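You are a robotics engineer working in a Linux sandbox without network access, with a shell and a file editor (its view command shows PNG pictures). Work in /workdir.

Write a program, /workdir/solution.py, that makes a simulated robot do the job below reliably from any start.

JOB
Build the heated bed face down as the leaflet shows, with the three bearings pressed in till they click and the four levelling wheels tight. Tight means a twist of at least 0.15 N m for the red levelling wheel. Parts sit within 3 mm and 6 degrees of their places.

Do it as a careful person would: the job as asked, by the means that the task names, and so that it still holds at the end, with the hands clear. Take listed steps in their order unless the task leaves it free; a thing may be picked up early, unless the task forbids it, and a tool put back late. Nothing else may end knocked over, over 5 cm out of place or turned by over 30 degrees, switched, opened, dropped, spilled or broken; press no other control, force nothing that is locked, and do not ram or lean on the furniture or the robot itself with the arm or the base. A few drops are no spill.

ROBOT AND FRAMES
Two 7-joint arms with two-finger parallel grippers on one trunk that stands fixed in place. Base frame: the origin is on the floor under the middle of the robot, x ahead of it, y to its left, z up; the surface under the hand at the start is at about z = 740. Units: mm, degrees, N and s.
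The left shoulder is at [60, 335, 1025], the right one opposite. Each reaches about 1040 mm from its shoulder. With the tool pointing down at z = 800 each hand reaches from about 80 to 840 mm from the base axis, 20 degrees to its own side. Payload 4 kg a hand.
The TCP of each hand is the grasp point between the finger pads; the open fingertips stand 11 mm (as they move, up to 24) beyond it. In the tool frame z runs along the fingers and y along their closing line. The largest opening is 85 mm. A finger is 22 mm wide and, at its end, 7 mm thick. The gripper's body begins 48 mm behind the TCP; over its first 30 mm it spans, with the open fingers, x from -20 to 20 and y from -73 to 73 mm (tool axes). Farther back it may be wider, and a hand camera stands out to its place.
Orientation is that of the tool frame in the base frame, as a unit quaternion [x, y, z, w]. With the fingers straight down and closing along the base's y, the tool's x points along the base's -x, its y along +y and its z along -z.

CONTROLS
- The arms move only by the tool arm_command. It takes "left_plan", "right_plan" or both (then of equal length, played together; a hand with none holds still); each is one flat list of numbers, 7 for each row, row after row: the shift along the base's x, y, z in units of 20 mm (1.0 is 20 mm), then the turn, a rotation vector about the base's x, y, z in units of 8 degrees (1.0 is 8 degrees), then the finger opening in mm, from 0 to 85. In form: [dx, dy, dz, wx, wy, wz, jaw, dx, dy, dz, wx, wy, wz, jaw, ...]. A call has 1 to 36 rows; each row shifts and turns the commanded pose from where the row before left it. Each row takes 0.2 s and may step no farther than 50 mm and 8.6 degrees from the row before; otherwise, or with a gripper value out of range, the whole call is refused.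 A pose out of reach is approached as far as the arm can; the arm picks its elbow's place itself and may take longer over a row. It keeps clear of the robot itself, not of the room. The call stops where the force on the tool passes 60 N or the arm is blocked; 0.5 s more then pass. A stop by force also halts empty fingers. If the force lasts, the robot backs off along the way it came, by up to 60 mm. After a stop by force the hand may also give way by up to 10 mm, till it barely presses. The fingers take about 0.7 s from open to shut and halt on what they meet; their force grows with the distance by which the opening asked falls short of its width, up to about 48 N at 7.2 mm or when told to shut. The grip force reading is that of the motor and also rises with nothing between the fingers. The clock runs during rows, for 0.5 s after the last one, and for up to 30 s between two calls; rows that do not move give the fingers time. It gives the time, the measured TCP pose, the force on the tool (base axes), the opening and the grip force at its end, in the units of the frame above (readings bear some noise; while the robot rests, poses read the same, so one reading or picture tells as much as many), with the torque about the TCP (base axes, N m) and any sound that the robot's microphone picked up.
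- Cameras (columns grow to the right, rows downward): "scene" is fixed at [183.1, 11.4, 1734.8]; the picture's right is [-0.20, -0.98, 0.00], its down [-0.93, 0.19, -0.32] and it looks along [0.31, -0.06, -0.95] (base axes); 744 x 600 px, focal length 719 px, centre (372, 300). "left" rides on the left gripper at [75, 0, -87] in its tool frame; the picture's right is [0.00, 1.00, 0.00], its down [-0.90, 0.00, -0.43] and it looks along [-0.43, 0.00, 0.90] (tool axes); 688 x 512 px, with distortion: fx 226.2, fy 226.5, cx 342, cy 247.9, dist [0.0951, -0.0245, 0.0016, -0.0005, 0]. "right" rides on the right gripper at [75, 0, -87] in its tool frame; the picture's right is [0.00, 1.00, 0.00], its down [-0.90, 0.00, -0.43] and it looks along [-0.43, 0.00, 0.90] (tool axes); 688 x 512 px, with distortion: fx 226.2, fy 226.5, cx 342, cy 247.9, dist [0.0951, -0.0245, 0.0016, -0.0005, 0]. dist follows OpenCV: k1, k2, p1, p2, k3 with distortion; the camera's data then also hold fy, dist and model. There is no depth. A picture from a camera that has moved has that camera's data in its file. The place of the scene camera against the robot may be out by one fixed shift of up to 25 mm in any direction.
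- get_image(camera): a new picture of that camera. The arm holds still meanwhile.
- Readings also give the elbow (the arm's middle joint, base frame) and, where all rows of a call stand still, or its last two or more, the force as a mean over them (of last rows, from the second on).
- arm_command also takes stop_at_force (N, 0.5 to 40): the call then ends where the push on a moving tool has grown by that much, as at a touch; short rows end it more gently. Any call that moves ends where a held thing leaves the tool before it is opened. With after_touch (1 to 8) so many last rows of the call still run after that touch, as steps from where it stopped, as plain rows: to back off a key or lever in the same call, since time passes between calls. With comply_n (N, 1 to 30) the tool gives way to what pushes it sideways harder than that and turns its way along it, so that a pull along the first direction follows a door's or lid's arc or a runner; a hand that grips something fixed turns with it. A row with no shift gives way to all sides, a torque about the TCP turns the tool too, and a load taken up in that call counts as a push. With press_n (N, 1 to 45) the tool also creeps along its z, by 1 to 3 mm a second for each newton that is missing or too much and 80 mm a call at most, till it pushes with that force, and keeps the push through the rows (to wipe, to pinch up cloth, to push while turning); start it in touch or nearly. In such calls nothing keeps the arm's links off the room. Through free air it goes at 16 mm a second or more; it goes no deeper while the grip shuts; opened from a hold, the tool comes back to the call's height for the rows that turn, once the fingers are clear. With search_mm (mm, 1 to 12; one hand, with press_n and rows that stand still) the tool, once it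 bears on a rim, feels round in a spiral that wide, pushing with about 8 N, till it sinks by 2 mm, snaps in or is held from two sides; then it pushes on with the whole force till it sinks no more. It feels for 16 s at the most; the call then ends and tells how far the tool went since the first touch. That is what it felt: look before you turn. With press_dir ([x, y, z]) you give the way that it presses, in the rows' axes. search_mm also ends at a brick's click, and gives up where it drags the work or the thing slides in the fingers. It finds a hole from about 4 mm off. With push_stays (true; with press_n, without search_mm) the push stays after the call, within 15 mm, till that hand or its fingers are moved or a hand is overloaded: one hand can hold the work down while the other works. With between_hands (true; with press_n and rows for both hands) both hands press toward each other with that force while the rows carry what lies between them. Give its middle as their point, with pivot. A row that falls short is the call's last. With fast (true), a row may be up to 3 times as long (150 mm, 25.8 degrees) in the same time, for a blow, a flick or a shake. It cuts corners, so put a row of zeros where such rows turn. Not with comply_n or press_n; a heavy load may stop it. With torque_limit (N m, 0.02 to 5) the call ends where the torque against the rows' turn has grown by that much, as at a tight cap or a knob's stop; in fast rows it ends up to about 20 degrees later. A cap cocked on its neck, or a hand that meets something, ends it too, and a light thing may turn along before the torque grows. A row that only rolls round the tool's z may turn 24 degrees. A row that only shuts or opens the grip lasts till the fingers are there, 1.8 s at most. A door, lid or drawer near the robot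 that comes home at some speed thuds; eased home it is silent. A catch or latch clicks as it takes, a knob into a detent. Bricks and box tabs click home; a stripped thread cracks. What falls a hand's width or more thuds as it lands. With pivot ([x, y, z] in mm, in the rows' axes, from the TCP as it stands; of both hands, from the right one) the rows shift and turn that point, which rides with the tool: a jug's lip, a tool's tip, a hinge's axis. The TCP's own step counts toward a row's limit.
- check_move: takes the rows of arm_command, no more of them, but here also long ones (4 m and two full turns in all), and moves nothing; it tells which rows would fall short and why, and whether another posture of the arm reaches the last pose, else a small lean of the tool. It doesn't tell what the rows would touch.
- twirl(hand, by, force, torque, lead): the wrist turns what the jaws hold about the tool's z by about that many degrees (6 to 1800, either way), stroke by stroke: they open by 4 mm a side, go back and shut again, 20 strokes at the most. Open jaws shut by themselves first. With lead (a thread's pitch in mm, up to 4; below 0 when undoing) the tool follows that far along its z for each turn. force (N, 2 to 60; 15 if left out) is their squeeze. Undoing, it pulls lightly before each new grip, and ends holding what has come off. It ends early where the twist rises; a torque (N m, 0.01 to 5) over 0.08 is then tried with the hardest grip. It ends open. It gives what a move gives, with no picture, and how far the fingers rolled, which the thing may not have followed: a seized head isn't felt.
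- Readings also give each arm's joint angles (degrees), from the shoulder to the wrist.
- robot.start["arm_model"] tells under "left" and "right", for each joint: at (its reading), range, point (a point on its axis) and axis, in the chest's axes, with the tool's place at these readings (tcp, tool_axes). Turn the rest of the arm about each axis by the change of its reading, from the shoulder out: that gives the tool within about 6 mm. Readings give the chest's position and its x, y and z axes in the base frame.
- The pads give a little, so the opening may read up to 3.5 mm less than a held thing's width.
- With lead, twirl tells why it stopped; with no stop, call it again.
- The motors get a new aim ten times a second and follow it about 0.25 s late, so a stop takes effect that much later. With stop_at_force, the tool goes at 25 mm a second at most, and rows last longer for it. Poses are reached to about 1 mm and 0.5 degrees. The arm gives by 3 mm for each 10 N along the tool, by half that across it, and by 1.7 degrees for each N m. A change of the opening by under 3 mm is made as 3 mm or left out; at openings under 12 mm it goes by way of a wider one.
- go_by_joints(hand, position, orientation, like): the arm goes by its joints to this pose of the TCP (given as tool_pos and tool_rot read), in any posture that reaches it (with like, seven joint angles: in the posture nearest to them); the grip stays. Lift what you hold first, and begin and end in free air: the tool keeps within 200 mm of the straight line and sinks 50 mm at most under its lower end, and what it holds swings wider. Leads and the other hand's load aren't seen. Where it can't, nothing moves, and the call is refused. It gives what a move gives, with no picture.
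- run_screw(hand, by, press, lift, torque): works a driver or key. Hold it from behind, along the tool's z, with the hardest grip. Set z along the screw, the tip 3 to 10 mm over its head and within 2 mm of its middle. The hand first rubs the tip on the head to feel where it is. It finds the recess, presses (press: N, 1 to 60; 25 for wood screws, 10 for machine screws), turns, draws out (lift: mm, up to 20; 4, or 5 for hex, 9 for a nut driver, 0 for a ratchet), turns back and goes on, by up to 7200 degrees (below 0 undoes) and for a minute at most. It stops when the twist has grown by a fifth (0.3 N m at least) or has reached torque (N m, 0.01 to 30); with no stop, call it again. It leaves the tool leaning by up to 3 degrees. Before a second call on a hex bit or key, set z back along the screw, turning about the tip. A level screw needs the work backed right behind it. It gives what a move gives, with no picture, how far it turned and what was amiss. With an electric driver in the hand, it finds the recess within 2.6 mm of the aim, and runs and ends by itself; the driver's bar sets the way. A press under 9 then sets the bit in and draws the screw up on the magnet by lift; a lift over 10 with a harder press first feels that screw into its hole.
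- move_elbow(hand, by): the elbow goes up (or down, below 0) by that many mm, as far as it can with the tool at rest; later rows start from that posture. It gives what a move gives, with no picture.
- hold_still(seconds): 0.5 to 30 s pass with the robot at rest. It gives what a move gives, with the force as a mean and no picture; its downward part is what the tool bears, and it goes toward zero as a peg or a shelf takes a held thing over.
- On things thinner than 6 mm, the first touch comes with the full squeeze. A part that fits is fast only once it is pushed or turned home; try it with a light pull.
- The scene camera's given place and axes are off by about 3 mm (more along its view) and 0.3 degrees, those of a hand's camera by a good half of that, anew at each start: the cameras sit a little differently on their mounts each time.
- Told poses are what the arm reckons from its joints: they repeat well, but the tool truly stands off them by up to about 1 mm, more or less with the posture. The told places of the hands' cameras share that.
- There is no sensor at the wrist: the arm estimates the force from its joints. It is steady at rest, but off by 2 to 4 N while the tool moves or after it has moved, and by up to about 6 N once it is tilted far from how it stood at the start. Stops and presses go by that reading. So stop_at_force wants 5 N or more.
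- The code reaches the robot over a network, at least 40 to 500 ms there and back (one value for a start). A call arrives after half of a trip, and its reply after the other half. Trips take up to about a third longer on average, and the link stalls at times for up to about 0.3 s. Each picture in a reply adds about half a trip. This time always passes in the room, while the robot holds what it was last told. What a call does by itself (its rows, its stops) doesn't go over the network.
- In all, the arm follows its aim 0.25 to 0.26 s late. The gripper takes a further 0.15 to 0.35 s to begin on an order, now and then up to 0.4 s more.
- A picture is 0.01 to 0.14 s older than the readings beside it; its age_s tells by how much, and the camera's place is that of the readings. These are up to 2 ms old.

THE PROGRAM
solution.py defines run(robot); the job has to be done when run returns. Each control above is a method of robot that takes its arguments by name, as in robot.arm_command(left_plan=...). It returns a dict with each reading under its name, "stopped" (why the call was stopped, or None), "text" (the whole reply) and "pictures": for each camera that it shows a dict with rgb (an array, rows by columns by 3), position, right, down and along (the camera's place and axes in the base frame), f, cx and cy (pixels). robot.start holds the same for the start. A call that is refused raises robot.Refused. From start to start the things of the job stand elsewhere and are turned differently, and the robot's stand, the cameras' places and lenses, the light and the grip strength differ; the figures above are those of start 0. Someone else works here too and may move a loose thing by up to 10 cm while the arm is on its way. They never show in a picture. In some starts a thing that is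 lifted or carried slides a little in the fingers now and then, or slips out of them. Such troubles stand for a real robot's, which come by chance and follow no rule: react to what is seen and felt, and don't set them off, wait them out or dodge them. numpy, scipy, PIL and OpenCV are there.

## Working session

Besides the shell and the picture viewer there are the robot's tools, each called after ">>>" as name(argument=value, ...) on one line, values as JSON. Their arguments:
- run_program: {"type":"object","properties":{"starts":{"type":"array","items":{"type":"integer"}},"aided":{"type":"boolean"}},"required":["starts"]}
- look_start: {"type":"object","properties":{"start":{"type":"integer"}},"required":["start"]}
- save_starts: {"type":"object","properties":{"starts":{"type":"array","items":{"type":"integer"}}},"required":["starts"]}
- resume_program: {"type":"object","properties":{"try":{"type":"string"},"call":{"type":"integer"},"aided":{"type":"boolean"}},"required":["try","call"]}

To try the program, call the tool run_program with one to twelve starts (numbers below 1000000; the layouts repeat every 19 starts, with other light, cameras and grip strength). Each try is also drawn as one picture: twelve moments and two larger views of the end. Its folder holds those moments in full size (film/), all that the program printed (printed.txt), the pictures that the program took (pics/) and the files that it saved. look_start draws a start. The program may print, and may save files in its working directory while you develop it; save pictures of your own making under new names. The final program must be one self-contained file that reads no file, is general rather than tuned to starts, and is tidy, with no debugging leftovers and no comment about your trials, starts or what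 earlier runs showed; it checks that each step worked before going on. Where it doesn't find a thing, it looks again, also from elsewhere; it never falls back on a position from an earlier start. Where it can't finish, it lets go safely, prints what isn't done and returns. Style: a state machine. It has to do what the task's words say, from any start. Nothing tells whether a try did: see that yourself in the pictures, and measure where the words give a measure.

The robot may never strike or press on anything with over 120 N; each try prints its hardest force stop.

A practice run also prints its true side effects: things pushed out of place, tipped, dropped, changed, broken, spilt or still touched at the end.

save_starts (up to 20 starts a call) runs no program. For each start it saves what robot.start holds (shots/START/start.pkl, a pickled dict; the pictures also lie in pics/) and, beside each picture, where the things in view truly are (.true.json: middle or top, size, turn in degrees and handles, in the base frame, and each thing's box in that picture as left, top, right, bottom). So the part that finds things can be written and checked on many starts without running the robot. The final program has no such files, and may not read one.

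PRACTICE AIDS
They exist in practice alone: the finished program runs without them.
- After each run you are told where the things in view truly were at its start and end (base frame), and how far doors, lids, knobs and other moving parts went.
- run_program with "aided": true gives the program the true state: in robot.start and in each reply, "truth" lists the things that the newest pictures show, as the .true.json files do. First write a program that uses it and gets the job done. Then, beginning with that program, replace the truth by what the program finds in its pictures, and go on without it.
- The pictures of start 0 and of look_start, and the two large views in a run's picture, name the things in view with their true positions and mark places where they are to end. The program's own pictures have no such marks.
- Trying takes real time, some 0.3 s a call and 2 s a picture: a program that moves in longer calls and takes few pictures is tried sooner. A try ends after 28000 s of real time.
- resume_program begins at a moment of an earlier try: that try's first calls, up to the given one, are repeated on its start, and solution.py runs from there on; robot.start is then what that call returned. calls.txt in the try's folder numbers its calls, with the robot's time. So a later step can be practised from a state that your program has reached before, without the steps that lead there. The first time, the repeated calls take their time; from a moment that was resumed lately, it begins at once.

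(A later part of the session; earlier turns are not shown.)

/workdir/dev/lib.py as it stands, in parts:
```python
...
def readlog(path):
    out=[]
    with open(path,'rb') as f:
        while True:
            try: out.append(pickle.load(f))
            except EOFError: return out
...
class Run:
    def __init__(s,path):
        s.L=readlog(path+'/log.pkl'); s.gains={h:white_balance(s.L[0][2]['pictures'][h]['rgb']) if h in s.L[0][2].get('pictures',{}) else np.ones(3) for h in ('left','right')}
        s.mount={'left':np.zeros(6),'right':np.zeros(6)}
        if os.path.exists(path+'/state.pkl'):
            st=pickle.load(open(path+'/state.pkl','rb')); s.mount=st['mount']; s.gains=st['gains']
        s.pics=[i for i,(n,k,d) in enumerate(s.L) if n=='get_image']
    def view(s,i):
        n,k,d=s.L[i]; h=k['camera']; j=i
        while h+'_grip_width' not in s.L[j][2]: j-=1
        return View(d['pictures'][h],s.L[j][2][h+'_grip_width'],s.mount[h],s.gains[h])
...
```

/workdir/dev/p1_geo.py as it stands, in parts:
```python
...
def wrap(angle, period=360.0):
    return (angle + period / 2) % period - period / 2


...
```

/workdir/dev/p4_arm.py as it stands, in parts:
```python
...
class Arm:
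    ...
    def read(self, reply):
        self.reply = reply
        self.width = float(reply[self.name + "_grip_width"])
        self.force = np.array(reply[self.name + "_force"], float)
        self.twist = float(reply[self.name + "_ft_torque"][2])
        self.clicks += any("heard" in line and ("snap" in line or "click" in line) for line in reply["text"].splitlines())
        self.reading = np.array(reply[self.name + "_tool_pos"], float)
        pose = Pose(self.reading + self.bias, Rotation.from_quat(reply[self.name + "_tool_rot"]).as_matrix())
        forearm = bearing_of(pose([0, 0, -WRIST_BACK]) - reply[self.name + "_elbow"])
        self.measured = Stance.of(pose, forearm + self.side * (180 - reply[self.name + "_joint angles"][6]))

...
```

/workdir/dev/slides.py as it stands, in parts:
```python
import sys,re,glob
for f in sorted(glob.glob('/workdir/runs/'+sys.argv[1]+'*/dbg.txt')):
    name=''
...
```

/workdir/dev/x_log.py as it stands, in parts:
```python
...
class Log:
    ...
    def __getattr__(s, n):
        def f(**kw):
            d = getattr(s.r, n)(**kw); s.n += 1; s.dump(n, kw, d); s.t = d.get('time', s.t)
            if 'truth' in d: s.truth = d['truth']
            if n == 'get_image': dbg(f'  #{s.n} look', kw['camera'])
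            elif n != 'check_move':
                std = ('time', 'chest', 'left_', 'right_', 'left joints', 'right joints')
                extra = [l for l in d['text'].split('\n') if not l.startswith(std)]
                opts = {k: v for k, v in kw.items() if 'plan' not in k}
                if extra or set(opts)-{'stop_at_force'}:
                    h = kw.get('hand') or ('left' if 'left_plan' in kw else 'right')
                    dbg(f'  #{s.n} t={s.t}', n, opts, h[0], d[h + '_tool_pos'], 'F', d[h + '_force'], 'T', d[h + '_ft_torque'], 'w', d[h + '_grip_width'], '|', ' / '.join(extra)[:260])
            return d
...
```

>>> run_program(starts=[9,1,2,3], aided=true)

```text
start 9: the program ran to its end; ended at 750 s after 456 calls; force stops 0; side effects: none; picture: runs/018_start9/film.png
truly, at the start (base frame, mm): heated bed plate middle [650.0, 68.0, 759.0], turned -92.0 degrees; cork pad middle [750.0, -87.0, 745.0], turned -180.0 degrees; cork pad middle [839.0, -227.0, 745.0], turned 102.0 degrees; cable bracket middle [440.0, 247.0, 748.0], turned 96.0 degrees; short spacer middle [782.0, 5.0, 747.0], turned -156.0 degrees; long spacer middle [421.0, -208.0, 749.0], turned 28.0 degrees; long spacer middle [516.0, 59.0, 749.0], turned 14.0 degrees; long spacer middle [500.0, -142.0, 749.0], turned 147.0 degrees; bed carriage middle [667.0, 271.0, 751.0], turned 13.0 degrees; red levelling wheel middle [642.0, -237.0, 747.0], turned 133.0 degrees; red levelling wheel middle [468.0, -71.0, 747.0], turned -44.0 degrees; red levelling wheel middle [656.0, -88.0, 747.0], turned -42.0 degrees; red levelling wheel middle [460.0, 56.0, 747.0], turned -26.0 degrees; linear bearing middle [529.0, 348.0, 752.0], turned -91.0 degrees;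 linear bearing middle [528.0, 298.0, 752.0], turned -91.0 degrees; linear bearing middle [528.0, 248.0, 752.0], turned -91.0 degrees
truly, at the end (base frame, mm): heated bed plate middle [600.0, 39.0, 759.0], turned -100.0 degrees; cork pad middle [595.0, 10.0, 748.0], turned 80.0 degrees; cork pad middle [605.0, 69.0, 748.0], turned -100.0 degrees; cable bracket middle [688.0, 86.0, 749.0], turned -100.0 degrees; short spacer middle [672.0, 89.0, 754.0], turned 163.0 degrees; long spacer middle [651.0, -33.0, 752.0], turned 107.0 degrees; long spacer middle [528.0, -11.0, 752.0], turned 95.0 degrees; long spacer middle [550.0, 110.0, 752.0], turned -132.0 degrees; bed carriage middle [600.0, 39.0, 772.0], turned -100.0 degrees; red levelling wheel middle [642.0, -237.0, 747.0], turned 133.0 degrees; red levelling wheel middle [468.0, -71.0, 747.0], turned -44.0 degrees; red levelling wheel middle [656.0, -88.0, 747.0], turned -42.0 degrees; red levelling wheel middle [460.0, 56.0, 747.0], turned -26.0 degrees; linear bearing middle [621.0, 11.0, 776.0], turned 79.0 degrees; linear bearing middle [629.0, 57.0, 775.0], turned 80.0 degrees; linear bearing middle [574.0, 43.0, 775.0], turned 80.0 degrees
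Setback: the bearing does not sit in its place
Setback: the bearing is not where it was
Setback: the bearing is not where it was
Setback: the bearing is not where it was
Setback: the bearing is not where it was
Setback: the bearing is not where it was
Setback: the bearing is not where it was
Setback: the bearing is not where it was
Setback: the bearing is not where it was
Not done: a bearing is not fitted; a levelling wheel is not fitted; a levelling wheel is not fitted; a levelling wheel is not fitted; a levelling wheel is not fitted; a wheel is not tight; a wheel is not tight; a wheel is not tight; a wheel is not tight

start 1: the program ran to its end; ended at 951 s after 539 calls; force stops 0; side effects: none; picture: runs/018_start1/film.png
truly, at the start (base frame, mm): heated bed plate middle [677.0, -22.0, 759.0], turned 54.0 degrees; cork pad middle [724.0, -208.0, 745.0], turned 155.0 degrees; cork pad middle [747.0, -339.0, 745.0], turned 29.0 degrees; cable bracket middle [487.0, -165.0, 748.0], turned 131.0 degrees; short spacer middle [435.0, -23.0, 747.0], turned 160.0 degrees; long spacer middle [415.0, -192.0, 749.0], turned 78.0 degrees; long spacer middle [437.0, 88.0, 749.0], turned -162.0 degrees; long spacer middle [579.0, -202.0, 749.0], turned -68.0 degrees; bed carriage middle [687.0, 195.0, 751.0], turned -170.0 degrees; red levelling wheel middle [517.0, -78.0, 747.0], turned 31.0 degrees; red levelling wheel middle [526.0, -265.0, 747.0], turned -141.0 degrees; red levelling wheel middle [454.0, -327.0, 747.0], turned -85.0 degrees; red levelling wheel middle [419.0, 38.0, 747.0], turned 2.0 degrees; linear bearing middle [465.0, 242.0, 752.0], turned -82.0 degrees; linear bearing middle [472.0, 192.0, 752.0], turned -82.0 degrees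; linear bearing middle [479.0, 143.0, 752.0], turned -82.0 degrees
truly, at the end (base frame, mm): heated bed plate middle [564.0, -49.0, 759.0], turned 58.0 degrees; cork pad middle [548.0, -75.0, 748.0], turned 58.0 degrees; cork pad middle [581.0, -24.0, 748.0], turned -122.0 degrees; cable bracket middle [464.0, -60.0, 749.0], turned 57.0 degrees; short spacer middle [478.0, -69.0, 754.0], turned 6.0 degrees; long spacer middle [544.0, 36.0, 752.0], turned 1.0 degrees; long spacer middle [649.0, -30.0, 752.0], turned 125.0 degrees; long spacer middle [584.0, -135.0, 752.0], turned 66.0 degrees; bed carriage middle [563.0, -49.0, 772.0], turned 58.0 degrees; red levelling wheel middle [584.0, -134.0, 772.0], turned -178.0 degrees; red levelling wheel middle [544.0, 36.0, 772.0], turned -36.0 degrees; red levelling wheel middle [649.0, -29.0, 772.0], turned 32.0 degrees; red levelling wheel middle [478.0, -69.0, 772.0], turned -54.0 degrees; linear bearing middle [553.0, -16.0, 775.0], turned 58.0 degrees; linear bearing middle [585.0, -63.0, 775.0], turned 58.0 degrees; linear bearing middle [529.0, -55.0, 775.0], turned -122.0 degrees
The heated bed is built.

start 2: the program ran to its end; ended at 907 s after 563 calls; force stops 0; side effects: none; picture: runs/018_start2/film.png
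truly, at the start (base frame, mm): heated bed plate middle [640.0, -73.0, 759.0], turned -95.0 degrees; cork pad middle [669.0, -238.0, 745.0], turned -146.0 degrees; cork pad middle [794.0, -324.0, 745.0], turned -87.0 degrees; cable bracket middle [436.0, 69.0, 748.0], turned -49.0 degrees; short spacer middle [775.0, -32.0, 747.0], turned -82.0 degrees; long spacer middle [612.0, -360.0, 749.0], turned 97.0 degrees; long spacer middle [418.0, -126.0, 749.0], turned -110.0 degrees; long spacer middle [419.0, -285.0, 749.0], turned -144.0 degrees; bed carriage middle [689.0, 126.0, 751.0], turned -28.0 degrees; red levelling wheel middle [556.0, -250.0, 747.0], turned -47.0 degrees; red levelling wheel middle [726.0, -400.0, 747.0], turned 18.0 degrees; red levelling wheel middle [509.0, -163.0, 747.0], turned -152.0 degrees; red levelling wheel middle [485.0, -16.0, 747.0], turned 83.0 degrees; linear bearing middle [538.0, 152.0, 752.0], turned -97.0 degrees; linear bearing middle [532.0, 102.0, 752.0], turned -97.0 degrees; linear bearing middle [525.0, 53.0, 752.0], turned -97.0 degrees
truly, at the end (base frame, mm): heated bed plate middle [561.0, -95.0, 759.0], turned -107.0 degrees; cork pad middle [552.0, -124.0, 748.0], turned 74.0 degrees; cork pad middle [569.0, -66.0, 748.0], turned -106.0 degrees; cable bracket middle [654.0, -59.0, 749.0], turned -107.0 degrees; short spacer middle [638.0, -53.0, 754.0], turned -116.0 degrees; long spacer middle [603.0, -173.0, 752.0], turned 126.0 degrees; long spacer middle [484.0, -137.0, 752.0], turned -83.0 degrees; long spacer middle [519.0, -19.0, 752.0], turned 141.0 degrees; bed carriage middle [560.0, -95.0, 772.0], turned -107.0 degrees; red levelling wheel middle [519.0, -18.0, 772.0], turned -164.0 degrees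; red levelling wheel middle [638.0, -54.0, 772.0], turned 53.0 degrees; red levelling wheel middle [484.0, -137.0, 773.0], turned 110.0 degrees; red levelling wheel middle [603.0, -172.0, 772.0], turned -163.0 degrees; linear bearing middle [579.0, -124.0, 775.0], turned -107.0 degrees; linear bearing middle [592.0, -80.0, 775.0], turned 73.0 degrees; linear bearing middle [535.0, -88.0, 775.0], turned 73.0 degrees
The heated bed is built.

start 3: the program ran to its end; ended at 1068 s after 581 calls; force stops 0; side effects: none; picture: runs/018_start3/film.png
truly, at the start (base frame, mm): heated bed plate middle [656.0, 79.0, 759.0], turned 161.0 degrees; cork pad middle [663.0, -148.0, 745.0], turned -93.0 degrees; cork pad middle [729.0, -214.0, 745.0], turned -97.0 degrees; cable bracket middle [423.0, 4.0, 748.0], turned 162.0 degrees; short spacer middle [732.0, -46.0, 747.0], turned -4.0 degrees; long spacer middle [627.0, -86.0, 749.0], turned -53.0 degrees; long spacer middle [437.0, -109.0, 749.0], turned 166.0 degrees; long spacer middle [498.0, -208.0, 749.0], turned 63.0 degrees; bed carriage middle [662.0, 307.0, 751.0], turned 33.0 degrees; red levelling wheel middle [633.0, -301.0, 747.0], turned -131.0 degrees; red levelling wheel middle [553.0, -62.0, 747.0], turned -52.0 degrees; red levelling wheel middle [473.0, 101.0, 747.0], turned -150.0 degrees; red levelling wheel middle [399.0, -158.0, 747.0], turned -89.0 degrees; linear bearing middle [448.0, 292.0, 752.0], turned -91.0 degrees; linear bearing middle [448.0, 242.0, 752.0], turned -91.0 degrees; linear bearing middle [447.0, 192.0, 752.0], turned -91.0 degrees
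truly, at the end (base frame, mm): heated bed plate middle [590.0, 59.0, 759.0], turned 161.0 degrees; cork pad middle [563.0, 69.0, 748.0], turned -19.0 degrees; cork pad middle [618.0, 50.0, 748.0], turned -18.0 degrees; cable bracket middle [625.0, -36.0, 749.0], turned 167.0 degrees; short spacer middle [629.0, -20.0, 754.0], turned -107.0 degrees; long spacer middle [552.0, 138.0, 752.0], turned 125.0 degrees; long spacer middle [668.0, 97.0, 752.0], turned 134.0 degrees; long spacer middle [512.0, 20.0, 752.0], turned -120.0 degrees; bed carriage middle [591.0, 59.0, 772.0], turned 161.0 degrees; red levelling wheel middle [629.0, -20.0, 772.0], turned 176.0 degrees; red levelling wheel middle [668.0, 98.0, 772.0], turned -134.0 degrees; red levelling wheel middle [551.0, 138.0, 772.0], turned -111.0 degrees; red levelling wheel middle [511.0, 20.0, 772.0], turned -74.0 degrees; linear bearing middle [560.0, 42.0, 775.0], turned -19.0 degrees; linear bearing middle [599.0, 84.0, 775.0], turned 161.0 degrees; linear bearing middle [604.0, 27.0, 775.0], turned -19.0 degrees
Setback: the fingers did not close on the wheel
The heated bed is built.
```

```bash
cd /workdir/runs; echo S9; awk '/== press_bearings/{f=1} f' 018_start9/dbg.txt | grep -v -E ' look |  plate ' | cut -c1-210 | head -48; for s in 1 2 3; do echo S$s; grep -E 'press |tips|clicked' 018_start$s/dbg.txt | grep -v '#' | tr '\n' ' ' | sed 's/  */ /g'; echo; awk '/== square_bracket/{f=1} f' 018_start$s/dbg.txt | grep -E 'bracket|HOLD|touch|TURN|stroke|twist|pulled|height|SETB|holding|heard' | grep -v '#.*press_n' | tr '\n' ' ' | sed 's/  */ /g; s/TURN/\nTURN/g; s/HOLD/\nHOLD/g' | cut -c1-420; echo; done
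```

```text
S9
== press_bearings call 266 t=417.6
PICK bearing left [527.57 248.99 744.5 ] grasp -90 0 0 0
  found bearing [527.53 249.29 744.5 ] shift [-0.04  0.3   0.  ] yaw 89.6
  bearing held [-0.97  0.05 29.49] 0.48
FIT bearing [  0. -26.  27.] left
  probe [0. 0.] miss [0.53 0.74] [0.43 0.34] left 0.25 of 7.0 F [ 0.8 -1.1  2. ]
  #283 t=440.5 arm_command {'press_n': 28, 'press_dir': [-0.11234107945423531, 0.0632346302168291, -0.9916556173432378]} l [578.0, 44.0, 793.7] F [-3.3, 1.5, 25.9] T [0.3, 0.25, 0.15] w 24.1 | 
  press 28 [ 1.06  0.01 -2.65] [-3.3  1.5 25.9]
  tips touch [ 0.32 -0.24 -0.65]
  #292 t=451.3 arm_command {'press_n': 36, 'press_dir': [-0.11228022296781417, 0.06334262484220134, -0.9916556173432378]} l [577.1, 43.7, 804.7] F [-7.4, 4.5, 37.7] T [0.1, 0.14, 0.12] w 0.0 | heard: snap
  press 36 [ 1.02 -0.14  1.05] [-7.4  4.5 37.7]
  clicked True
== press_bearings call 294 t=453.9
PICK bearing left [527.88 299.29 744.5 ] grasp 90 0 0 0
  found bearing [527.84 298.84 744.5 ] shift [-0.04 -0.45  0.  ] yaw 89.5
  bearing held [-0.57  0.3  29.28] 0.8775510204081632
FIT bearing [-23.  26.  27.] left
  probe [0. 0.] miss [-0.3  -0.02] [0.2  0.58] left 0.50 of 7.0 F [2.7 0.9 4.3]
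  #310 t=476.9 arm_command {'press_n': 28, 'press_dir': [-0.11600529534520375, 0.0562308460142116, -0.9916556173432378]} l [630.7, 58.1, 794.2] F [-1.9, 3.6, 27.1] T [-0.1, 0.16, 0.2] w 24.1 | heard: snap
  press 28 [ 0.53 -0.53 -2.4 ] [-1.9  3.6 27.1]
  clicked True
== press_bearings call 315 t=481.6
PICK bearing left [528.24 348.84 744.5 ] grasp 90 0 0 0
  found bearing [528.01 349.27 744.5 ] shift [-0.22  0.42 -0.  ] yaw 89.6
  bearing held [-1.65 -0.69 29.69] 0.6530612244897959
FIT bearing [23. 26. 27.] left
  probe [0. 0.] miss [-0.07 -0.3 ] [-0.17 -0.5 ] left 2.68 of 7.0 F [-1.4  0.8  4.2]
  #331 t=508.7 arm_command {'press_n': 28, 'press_dir': [-0.11165350370955396, 0.06444091635740874, -0.9916556173432378]} l [620.7, 12.3, 798.1] F [-6.9, 5.0, 29.5] T [-0.13, 0.02, 0.18] w 24.1 | 
  press 28 [1.28 0.16 1.38] [-6.9  5.  29.5]
  tips touch [ 0.86 -0.04  1.68]
  #340 t=519.8 arm_command {'press_n': 36, 'press_dir': [-0.11181681894710085, 0.06415711645759337, -0.9916556173432378]} l [623.6, 12.5, 807.0] F [-5.4, 4.4, 37.1] T [0.02, 0.48, 0.17] w 0.0 | 
  press 36 [ 1.56 -0.04  3.38] [-5.4  4.4 37.1]
  #341 t=521.6 arm_command {'press_n': 45, 'press_dir': [-0.11181681894710085, 0.06415711645759337, -0.9916556173432378]} l [623.9, 12.3, 806.8] F [-6.2, 4.9, 46.2] T [0.0, 0.51, 0.19] w 0.0 | 
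  press 45 [ 1.86 -0.24  3.18] [-6.2  4.9 46.2]
  clicked False
SETBACK the bearing does not sit in its place
== recover call 344 t=525.6
STOCK [] [('bearing tray', [528.0, 298.0]), ('bearing', [622.0, 13.0]), ('levelling wheel', [655.0, -88.0]), ('levelling wheel', [642.0, -238.0]), ('levelling wheel', [468.0, -71.0]), ('levelling wheel', [462.0
== press_bearings call 353 t=541.9
PICK bearing right [622.36  12.63 740.  ] grasp 90 0 0 0
SETBACK the bearing is not where it was
== recover call 357 t=549.8
STOCK [] [('bearing tray', [528.0, 298.0]), ('bearing', [622.0, 13.0]), ('levelling wheel', [655.0, -88.0]), ('levelling wheel', [642.0, -238.0]), ('levelling wheel', [468.0, -71.0]), ('levelling wheel', [462.0
== press_bearings call 367 t=570.0
PICK bearing right [622.36  12.63 740.  ] grasp 90 0 0 0
SETBACK the bearing is not where it was
== recover call 371 t=577.5
STOCK [] [('bearing tray', [529.0, 299.0]), ('bearing', [622.0, 13.0]), ('levelling wheel', [656.0, -89.0]), ('levelling wheel', [642.0, -238.0]), ('levelling wheel', [467.0, -71.0]), ('levelling wheel', [462.0
S1
 press 28 [ 0.38 -0.06 -1.36] [-5.1 4.7 28.6] clicked True press 28 [ 0.74 -0.93 -2.45] [-2.5 4.3 28.2] clicked True press 28 [ 0.28 -0.36 -1.4 ] [-4.9 6.1 27.3] clicked True 
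== square_bracket call 279 t=456.0 bracket [0, -3, 3] -0.9786129269768367 0.974025974025974 150 0.33418555456258414 holding cost 0.0 
HOLD left (0, 0, 90, 30) [595.45 10.46 766.96] 149.43130163177847 touch [ 1.08 0.64 -1.43] 
TURN [-62. 62. 27.] right stroke 319 0.03 stroke 319 0.01 stroke 319 0.0 stroke 204 -0.14 twist 0.29 twist 0.58 pulled 0.58 0.53 wheel height 24.93601413508179 holding cost -1.0 
TURN [-62. -62. 27.] right stroke 319 0.05 stroke 319 0.08 stroke 319 0.17 stroke 129 0.06 twist 0.26 twist 0.32 twist 0.34 twist 0.4 pulled 0.4 0.45 wheel height 24.31126008653814 holding cost 0.0 
HOLD right (180, 0, -90, 30) [ 519.63 -117.11 766.96] -211.83485780146378 touch [ 0.46 -0.8 -1.3 ] 
TURN [62. 62. 27.] left stroke 319 0.03 stroke 319 0.26 stroke 319 0.08 stroke 163 0.0 twist 0.22 twist 0.39 pulled 0.39 0.39 wheel height 24.868746350536412 holding cost -0.8902908310521014 
TURN [ 62. -62. 27.] left stroke 319 -0.07 stroke 319 0.12 stroke 319 0.17 stroke 104 0.06 twist 0.31 twist 0.2 twist 0.29 twist 0.12 twist 0.05 twist 0.02 twist 0.36 pulled 0.36 0.24 stroke 100 0.14 twist 0.41 pulled 0.41 0.46 wheel height 25.729375688297864 

S2
 press 28 [ 0.31 -0.28 -1.7 ] [-4.6 5.9 26.7] clicked True press 28 [ 0.2 -0.62 -0.83] [-3.3 4.6 28.2] clicked True press 28 [ 0.02 -0.5 -0.57] [-4.7 4.2 27.3] clicked True 
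== square_bracket call 321 t=463.6 bracket [0, -3, -6] -2.093840708475625 0.7894736842105263 105 0.3694681026356943 holding cost 0.24659625575332597 
HOLD right (0, 0, 90, 30) [ 541.74 -166.33 766.96] -14.82515956896458 touch [-0.11 -0.08 -1.72] 
TURN [-62. 62. 27.] left stroke 319 -0.04 stroke 319 -0.03 stroke 319 0.03 stroke 180 -0.18 twist 0.26 twist 0.3 twist 0.36 pulled 0.36 0.26 wheel height 25.052114068664196 holding cost -1.0 
TURN [-62. -62. 27.] left stroke 319 0.11 stroke 319 0.03 stroke 319 0.04 stroke 160 -0.19 twist 0.34 twist 0.42 pulled 0.42 0.37 wheel height 23.456105693894642 holding cost 0.0 
HOLD left (180, 0, 90, 30) [582.32 -20.27 766.96] 165.38698783759722 touch [ 0.35 0.23 -1.37] 
TURN [62. 62. 27.] right stroke 320 -0.11 stroke 319 -0.17 stroke 319 -0.09 stroke 151 -0.28 twist 0.39 pulled 0.39 0.28 wheel height 23.763230694974027 holding cost -1.0 
TURN [ 62. -62. 27.] right stroke 319 -0.09 stroke 319 -0.06 stroke 319 0.04 stroke 122 -0.37 twist 0.34 twist 0.35 pulled 0.35 0.51 wheel height 25.57182520335948 

S3
 press 28 [ 0.6 0.5 -5.6] [-7.6 4. 28.4] tips touch [ 0.54 0.09 -0.31] press 36 [ 1.34 -0.41 1.49] [-9.7 6.5 43.6] clicked True press 28 [ 0.52 -0.07 -2.56] [-5.2 1.4 27. ] clicked True press 28 [ 0.25 -0.23 -2.51] [-3.5 5.3 28.7] clicked True 
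== square_bracket call 294 t=503.7 bracket [0, -3, 3] -1.043502682769315 0.845679012345679 137 0.34254562579440584 holding cost 0.0 
HOLD left (270, 0, 90, 30) [609.09 135.59 766.96] 163.44267874468474 touch [ 1.02 -0.03 -1.43] 
TURN [-62. 62. 27.] right stroke 319 0.05 stroke 319 0.19 stroke 319 -0.02 stroke 198 -0.11 twist -0.02 twist -0.01 twist 0.06 twist 0.11 twist 0.32 twist 0.3 twist 0.42 pulled 0.42 0.4 wheel height 24.17292964136834 holding cost -1.0 
TURN [62. 62. 27.] right holding cost -1.0 
TURN [62. 62. 27.] right SETBACK the fingers did not close on the wheel holding cost 0.0 
HOLD left (270, 0, 90, 30) [609.55 131.25 766.96] 162.45720993523074 touch [ 0.74 0.1 -1.5 ] 
TURN [62. 62. 27.] right stroke 319 -0.02 stroke 320 -0.09 stroke 319 -0.07 stroke 173 0.02 twist 0.09 twist -0.07 twist 0.12 twist 0.23 twist 0.45 pulled 0.45 0.5 wheel height 25.97663821107608 holding cost 0.0 
HOLD right (90, 0, 90, 30) [564.28 -14.7 766.96] -19.193936997917604 touch [ 0.33 0.37 -1.1 ] 
TURN [ 62. -62. 27.] left holding cost -1.0 
TURN [ 62. -62. 27.] left holding cost -1.0 
TURN [ 62. -62. 27.] left stroke 319 -0.22 stroke 319 -0.09 stroke 319 -0.14 stroke 285 -0.14 twist 0.38 pulled 0.38 0.35 wheel height 24.72230965591632 holding cost -1.0 
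TURN [-62. -62. 27.] left stroke 319 -0.19 stroke 319 -0.17 stroke 319 -0.18 stroke 151 -0.26 twist 0.27 twist 0.35 pulled 0.35 0.21 stroke 38 -0.25 twist 0.48 pulled 0.48 0.52 wheel height 24.020948597496385 
```

```bash
cd /workdir/runs; awk '/== square_bracket/{f=1} f' 018_start3/dbg.txt | awk '/== tighten/{g=1} g' | grep -v -E ' look |twist' | cut -c1-200 | head -64; cd ../dev; cat > t7.py <<'EOF'
from lib import *
L=readlog('/workdir/runs/'+sys.argv[1]+'/log.pkl'); last=None
for i in range(int(sys.argv[2]),min(int(sys.argv[3]),len(L))):
    n,k,d=L[i]; T=d.get('truth') or []
    out=[(t['name'].split()[-1],t['centre'],t['yaw'],t['tilt']) for t in T if any(w in t['name'] for w in sys.argv[4:])]
    if out and (last is None or len(out)!=len(last) or any(np.abs(np.subtract(a[1],b[1])).max()>1.1 or abs(wrap(a[2]-b[2]))>1.1 for a,b in zip(out,last))):
        h='left' if 'left_plan' in k or k.get('camera')=='left' else 'right'
        print(i,n[:3],h,d.get(h+'_tool_pos'),d.get(h+'_grip_width'),out); last=out
EOF
python3 t7.py 018_start3 375 600 plate bracket | cut -c1-200
```

```text
== tighten_wheels call 368 t=613.1
  holding cost 0.0
  plate [587.77  63.88 739.31] moved [-1.71  0.21 -0.69] yaw 163.44 0.18 sup 1.00 166 [0.06 0.07 0.25 0.08]
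HOLD left (270, 0, 90, 30) [609.09 135.59 766.96] 163.44267874468474
  #374 t=629.7 arm_command {'stop_at_force': 6} l [610.3, 135.4, 765.5] F [-0.5, 2.3, -2.8] T [-0.54, -0.05, -0.06] w 0.0 | stopped in row 12 (left hand): the force on the tool changed by as much as w
  touch [ 1.02 -0.03 -1.43]
  #375 t=631.4 arm_command {'press_n': 14, 'press_dir': [0, 0, -1], 'push_stays': True} l [612.4, 136.2, 764.3] F [-1.4, 3.7, 15.4] T [-0.5, 0.14, -0.1] w 0.0 | 
TURN [-62.  62.  27.] right
  plate [589.17  63.8  739.94] moved [ 1.4  -0.08 -0.06] yaw 163.22 -0.22 sup 1.00 105 [0.11 0.24 0.43 0.11]
  #383 t=647.3 arm_command {'torque_limit': 0.3} r [629.8, -14.5, 794.0] F [-0.4, -5.8, -1.5] T [0.17, -0.01, 0.05] w 40.4 | 
  stroke 319 0.05
  #388 t=662.9 arm_command {'torque_limit': 0.3} r [629.6, -15.2, 794.1] F [-2.1, -6.5, -0.5] T [0.19, -0.15, 0.19] w 41.5 | 
  stroke 319 0.19
  #393 t=683.4 arm_command {'torque_limit': 0.3} r [630.1, -14.7, 793.7] F [-0.5, -3.6, -1.8] T [0.17, -0.17, -0.02] w 40.4 | 
  stroke 319 -0.02
  #398 t=699.5 arm_command {'torque_limit': 0.3} r [631.2, -16.8, 793.8] F [0.8, -0.8, -1.8] T [0.07, -0.07, -0.11] w 40.8 | stopped in row 10 (right hand): the torque grew by the amount asked; the co
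  stroke 198 -0.11
  pulled 0.42 0.4
  plate [588.12  60.47 739.81] moved [-1.05 -3.33 -0.19] yaw 162.19 -1.03 sup 1.00 110 [0.09 0.08 0.26 0.14]
  wheel height 24.17292964136834
== tighten_wheels call 414 t=719.6
  holding cost -1.0
TURN [62. 62. 27.] right
  plate [588.02  60.32 739.78] moved [-0.1  -0.15 -0.22] yaw 162.21 0.02 sup 1.00 30 [0.61 0.39 0.77 0.37]
  plate [568.39 -18.88 739.47] moved [-19.72 -79.35  -0.53] yaw 179.90 17.71 sup 0.80 79 [0.44 0.16 0.65 0.16]
MOVED plate
== empty_hands call 416 t=722.7
== tighten_wheels call 416 t=722.7
  holding cost -1.0
TURN [62. 62. 27.] right
  plate [568.45 -20.03 739.72] moved [ 0.05 -1.15 -0.28] yaw 179.96 0.05 sup 0.80 49 [0.52 0.41 0.82 0.24]
SETBACK the fingers did not close on the wheel
== recover call 425 t=733.4
  plate [568.89 -23.85 740.3 ] moved [ 0.44 -3.82  0.3 ] yaw 179.68 -0.27 sup 0.24 29 [0.56 0.77 0.95 0.52]
  plate [587.38  59.99 739.66] moved [18.93 80.02 -0.34] yaw 162.49 -17.47 sup 0.98 103 [0.5  0.48 0.94 0.32]
STOCK [] [('bearing tray', [445.0, 242.0])]
== tighten_wheels call 438 t=759.1
  holding cost 0.0
  plate [587.    59.92 739.49] moved [-0.38 -0.08 -0.51] yaw 162.46 -0.03 sup 1.00 176 [0.06 0.07 0.22 0.08]
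HOLD left (270, 0, 90, 30) [609.55 131.25 766.96] 162.45720993523074
  #444 t=777.7 arm_command {'stop_at_force': 6} l [610.5, 131.1, 765.5] F [-1.8, 0.3, -2.5] T [-0.36, -0.2, 0.02] w 0.0 | stopped in row 13 (left hand): the force on the tool changed by as much as was
  touch [ 0.74  0.1  -1.5 ]
  #445 t=779.5 arm_command {'press_n': 14, 'press_dir': [0, 0, -1], 'push_stays': True} l [612.9, 132.2, 763.7] F [0.1, 5.6, 16.4] T [-0.61, 0.28, -0.15] w 0.0 | 
TURN [62. 62. 27.] right
  plate [589.24  59.33 739.33] moved [ 2.24 -0.59 -0.67] yaw 162.44 -0.01 sup 1.00 33 [0.61 0.38 0.77 0.37]
  plate [582.95  40.95 739.91] moved [ -4.05 -18.97  -0.09] yaw 162.70 0.25 sup 0.40 29 [0.6  0.4  0.76 0.45]
  plate [586.51  50.88 739.46] moved [-0.49 -9.03 -0.54] yaw 162.40 -0.06 sup 0.54 31 [0.59 0.38 0.79 0.49]
  plate [582.94  39.29 741.12] moved [ -4.06 -20.63   1.12] yaw 166.74 4.28 sup 0.34 31 [0.58 0.45 0.75 0.5 ]
  plate [584.68  44.29 739.2 ] moved [ -2.32 -15.62  -0.8 ] yaw 162.20 -0.25 sup 0.44 31 [0.38 0.42 0.63 0.62]
  plate [589.78  59.08 739.53] moved [ 2.77 -0.84 -0.47] yaw 162.52 0.07 sup 1.00 89 [0.52 0.31 0.87 0.27]
  #454 t=798.6 arm_command {'torque_limit': 0.3} r [510.8, 18.3, 794.0] F [-1.0, -4.3, -1.6] T [0.19, 0.03, -0.02] w 40.4 | 
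  stroke 319 -0.02
  #459 t=812.8 arm_command {'torque_limit': 0.3} r [510.4, 18.1, 793.9] F [-1.1, -3.6, -1.9] T [0.08, -0.04, -0.09] w 41.5 | 
  stroke 320 -0.09
  #464 t=827.2 arm_command {'torque_limit': 0.3} r [510.5, 19.3, 794.8] F [-3.4, -5.2, -2.0] T [0.31, -0.05, -0.07] w 40.4 | 
  stroke 319 -0.07
  #469 t=840.7 arm_command {'torque_limit': 0.3} r [510.5, 19.2, 794.6] F [0.0, -0.7, -1.5] T [0.12, -0.11, 0.02] w 40.4 | stopped in row 8 (right hand): the torque grew by the amount asked; the comma
  stroke 173 0.02
  pulled 0.45 0.5
  plate [588.81  55.79 739.86] moved [-0.97 -3.29 -0.14] yaw 160.73 -1.80 sup 1.00 121 [0.11 0.11 0.32 0.14]
  wheel height 25.97663821107608
== tighten_wheels call 483 t=858.1
  holding cost 0.0
  plate [588.88  55.96 739.92] moved [ 0.07  0.16 -0.08] yaw 160.81 0.08 sup 1.00 175 [0.06 0.07 0.23 0.08]
375 arm left [612.4, 136.2, 764.3] 0.0 [('plate', [589.0, 64.0, 759.0], 163.0, 0), ('bracket', [626.0, -28.0, 749.0], 164.0, 0)]
383 arm right [629.8, -14.5, 794.0] 40.4 [('plate', [588.0, 63.0, 759.0], 163.0, 0), ('bracket', [625.0, -30.0, 749.0], 163.0, 0)]
386 arm right [629.8, -13.2, 796.0] 50.4 [('plate', [589.0, 62.0, 759.0], 163.0, 1), ('bracket', [627.0, -30.0, 749.0], 164.0, 1)]
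390 arm right [629.6, -13.2, 794.7] 50.9 [('plate', [589.0, 62.0, 759.0], 163.0, 1), ('bracket', [628.0, -31.0, 749.0], 166.0, 1)]
392 arm right [630.8, -15.1, 796.1] 40.8 [('plate', [588.0, 62.0, 759.0], 163.0, 0), ('bracket', [626.0, -31.0, 749.0], 166.0, 0)]
395 arm right [629.0, -12.6, 794.8] 49.9 [('plate', [590.0, 61.0, 759.0], 164.0, 0), ('bracket', [629.0, -32.0, 749.0], 169.0, 0)]
398 arm right [631.2, -16.8, 793.8] 40.8 [('plate', [588.0, 61.0, 759.0], 163.0, 0), ('bracket', [626.0, -33.0, 749.0], 168.0, 0)]
406 arm right [631.6, -17.3, 794.7] 40.4 [('plate', [587.0, 60.0, 759.0], 162.0, 0), ('bracket', [624.0, -33.0, 749.0], 168.0, 0)]
446 arm right [507.8, 20.2, 822.1] 49.9 [('plate', [588.0, 60.0, 759.0], 163.0, 1), ('bracket', [626.0, -34.0, 749.0], 168.0, 1)]
450 arm right [512.2, 19.0, 808.2] 49.9 [('plate', [590.0, 59.0, 759.0], 163.0, 1), ('bracket', [628.0, -34.0, 749.0], 168.0, 1)]
454 arm right [510.8, 18.3, 794.0] 40.4 [('plate', [589.0, 59.0, 760.0], 162.0, 0), ('bracket', [626.0, -35.0, 750.0], 168.0, 0)]
456 arm right [512.0, 18.5, 795.3] 49.9 [('plate', [590.0, 59.0, 759.0], 163.0, 1), ('bracket', [628.0, -35.0, 749.0], 168.0, 1)]
459 arm right [510.4, 18.1, 793.9] 41.5 [('plate', [589.0, 59.0, 759.0], 162.0, 0), ('bracket', [626.0, -35.0, 750.0], 167.0, 0)]
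469 arm right [510.5, 19.2, 794.6] 40.4 [('plate', [588.0, 57.0, 759.0], 161.0, 0), ('bracket', [624.0, -37.0, 749.0], 167.0, 0)]
473 arm right [511.4, 18.9, 794.7] 49.9 [('plate', [589.0, 57.0, 759.0], 162.0, 1), ('bracket', [626.0, -37.0, 749.0], 167.0, 1)]
476 arm right [511.1, 18.4, 794.3] 41.2 [('plate', [588.0, 56.0, 759.0], 161.0, 0), ('bracket', [624.0, -38.0, 749.0], 167.0, 0)]
478 arm right [510.7, 18.7, 794.3] 40.8 [('plate', [587.0, 56.0, 759.0], 161.0, 0), ('bracket', [622.0, -39.0, 749.0], 166.0, 0)]
494 arm left [538.0, 138.2, 863.1] 49.6 [('plate', [589.0, 57.0, 759.0], 161.0, 0), ('bracket', [624.0, -38.0, 748.0], 167.0, 0)]
519 arm left [549.7, 135.1, 794.0] 49.9 [('plate', [589.0, 58.0, 759.0], 161.0, 0), ('bracket', [625.0, -36.0, 748.0], 167.0, 0)]
```

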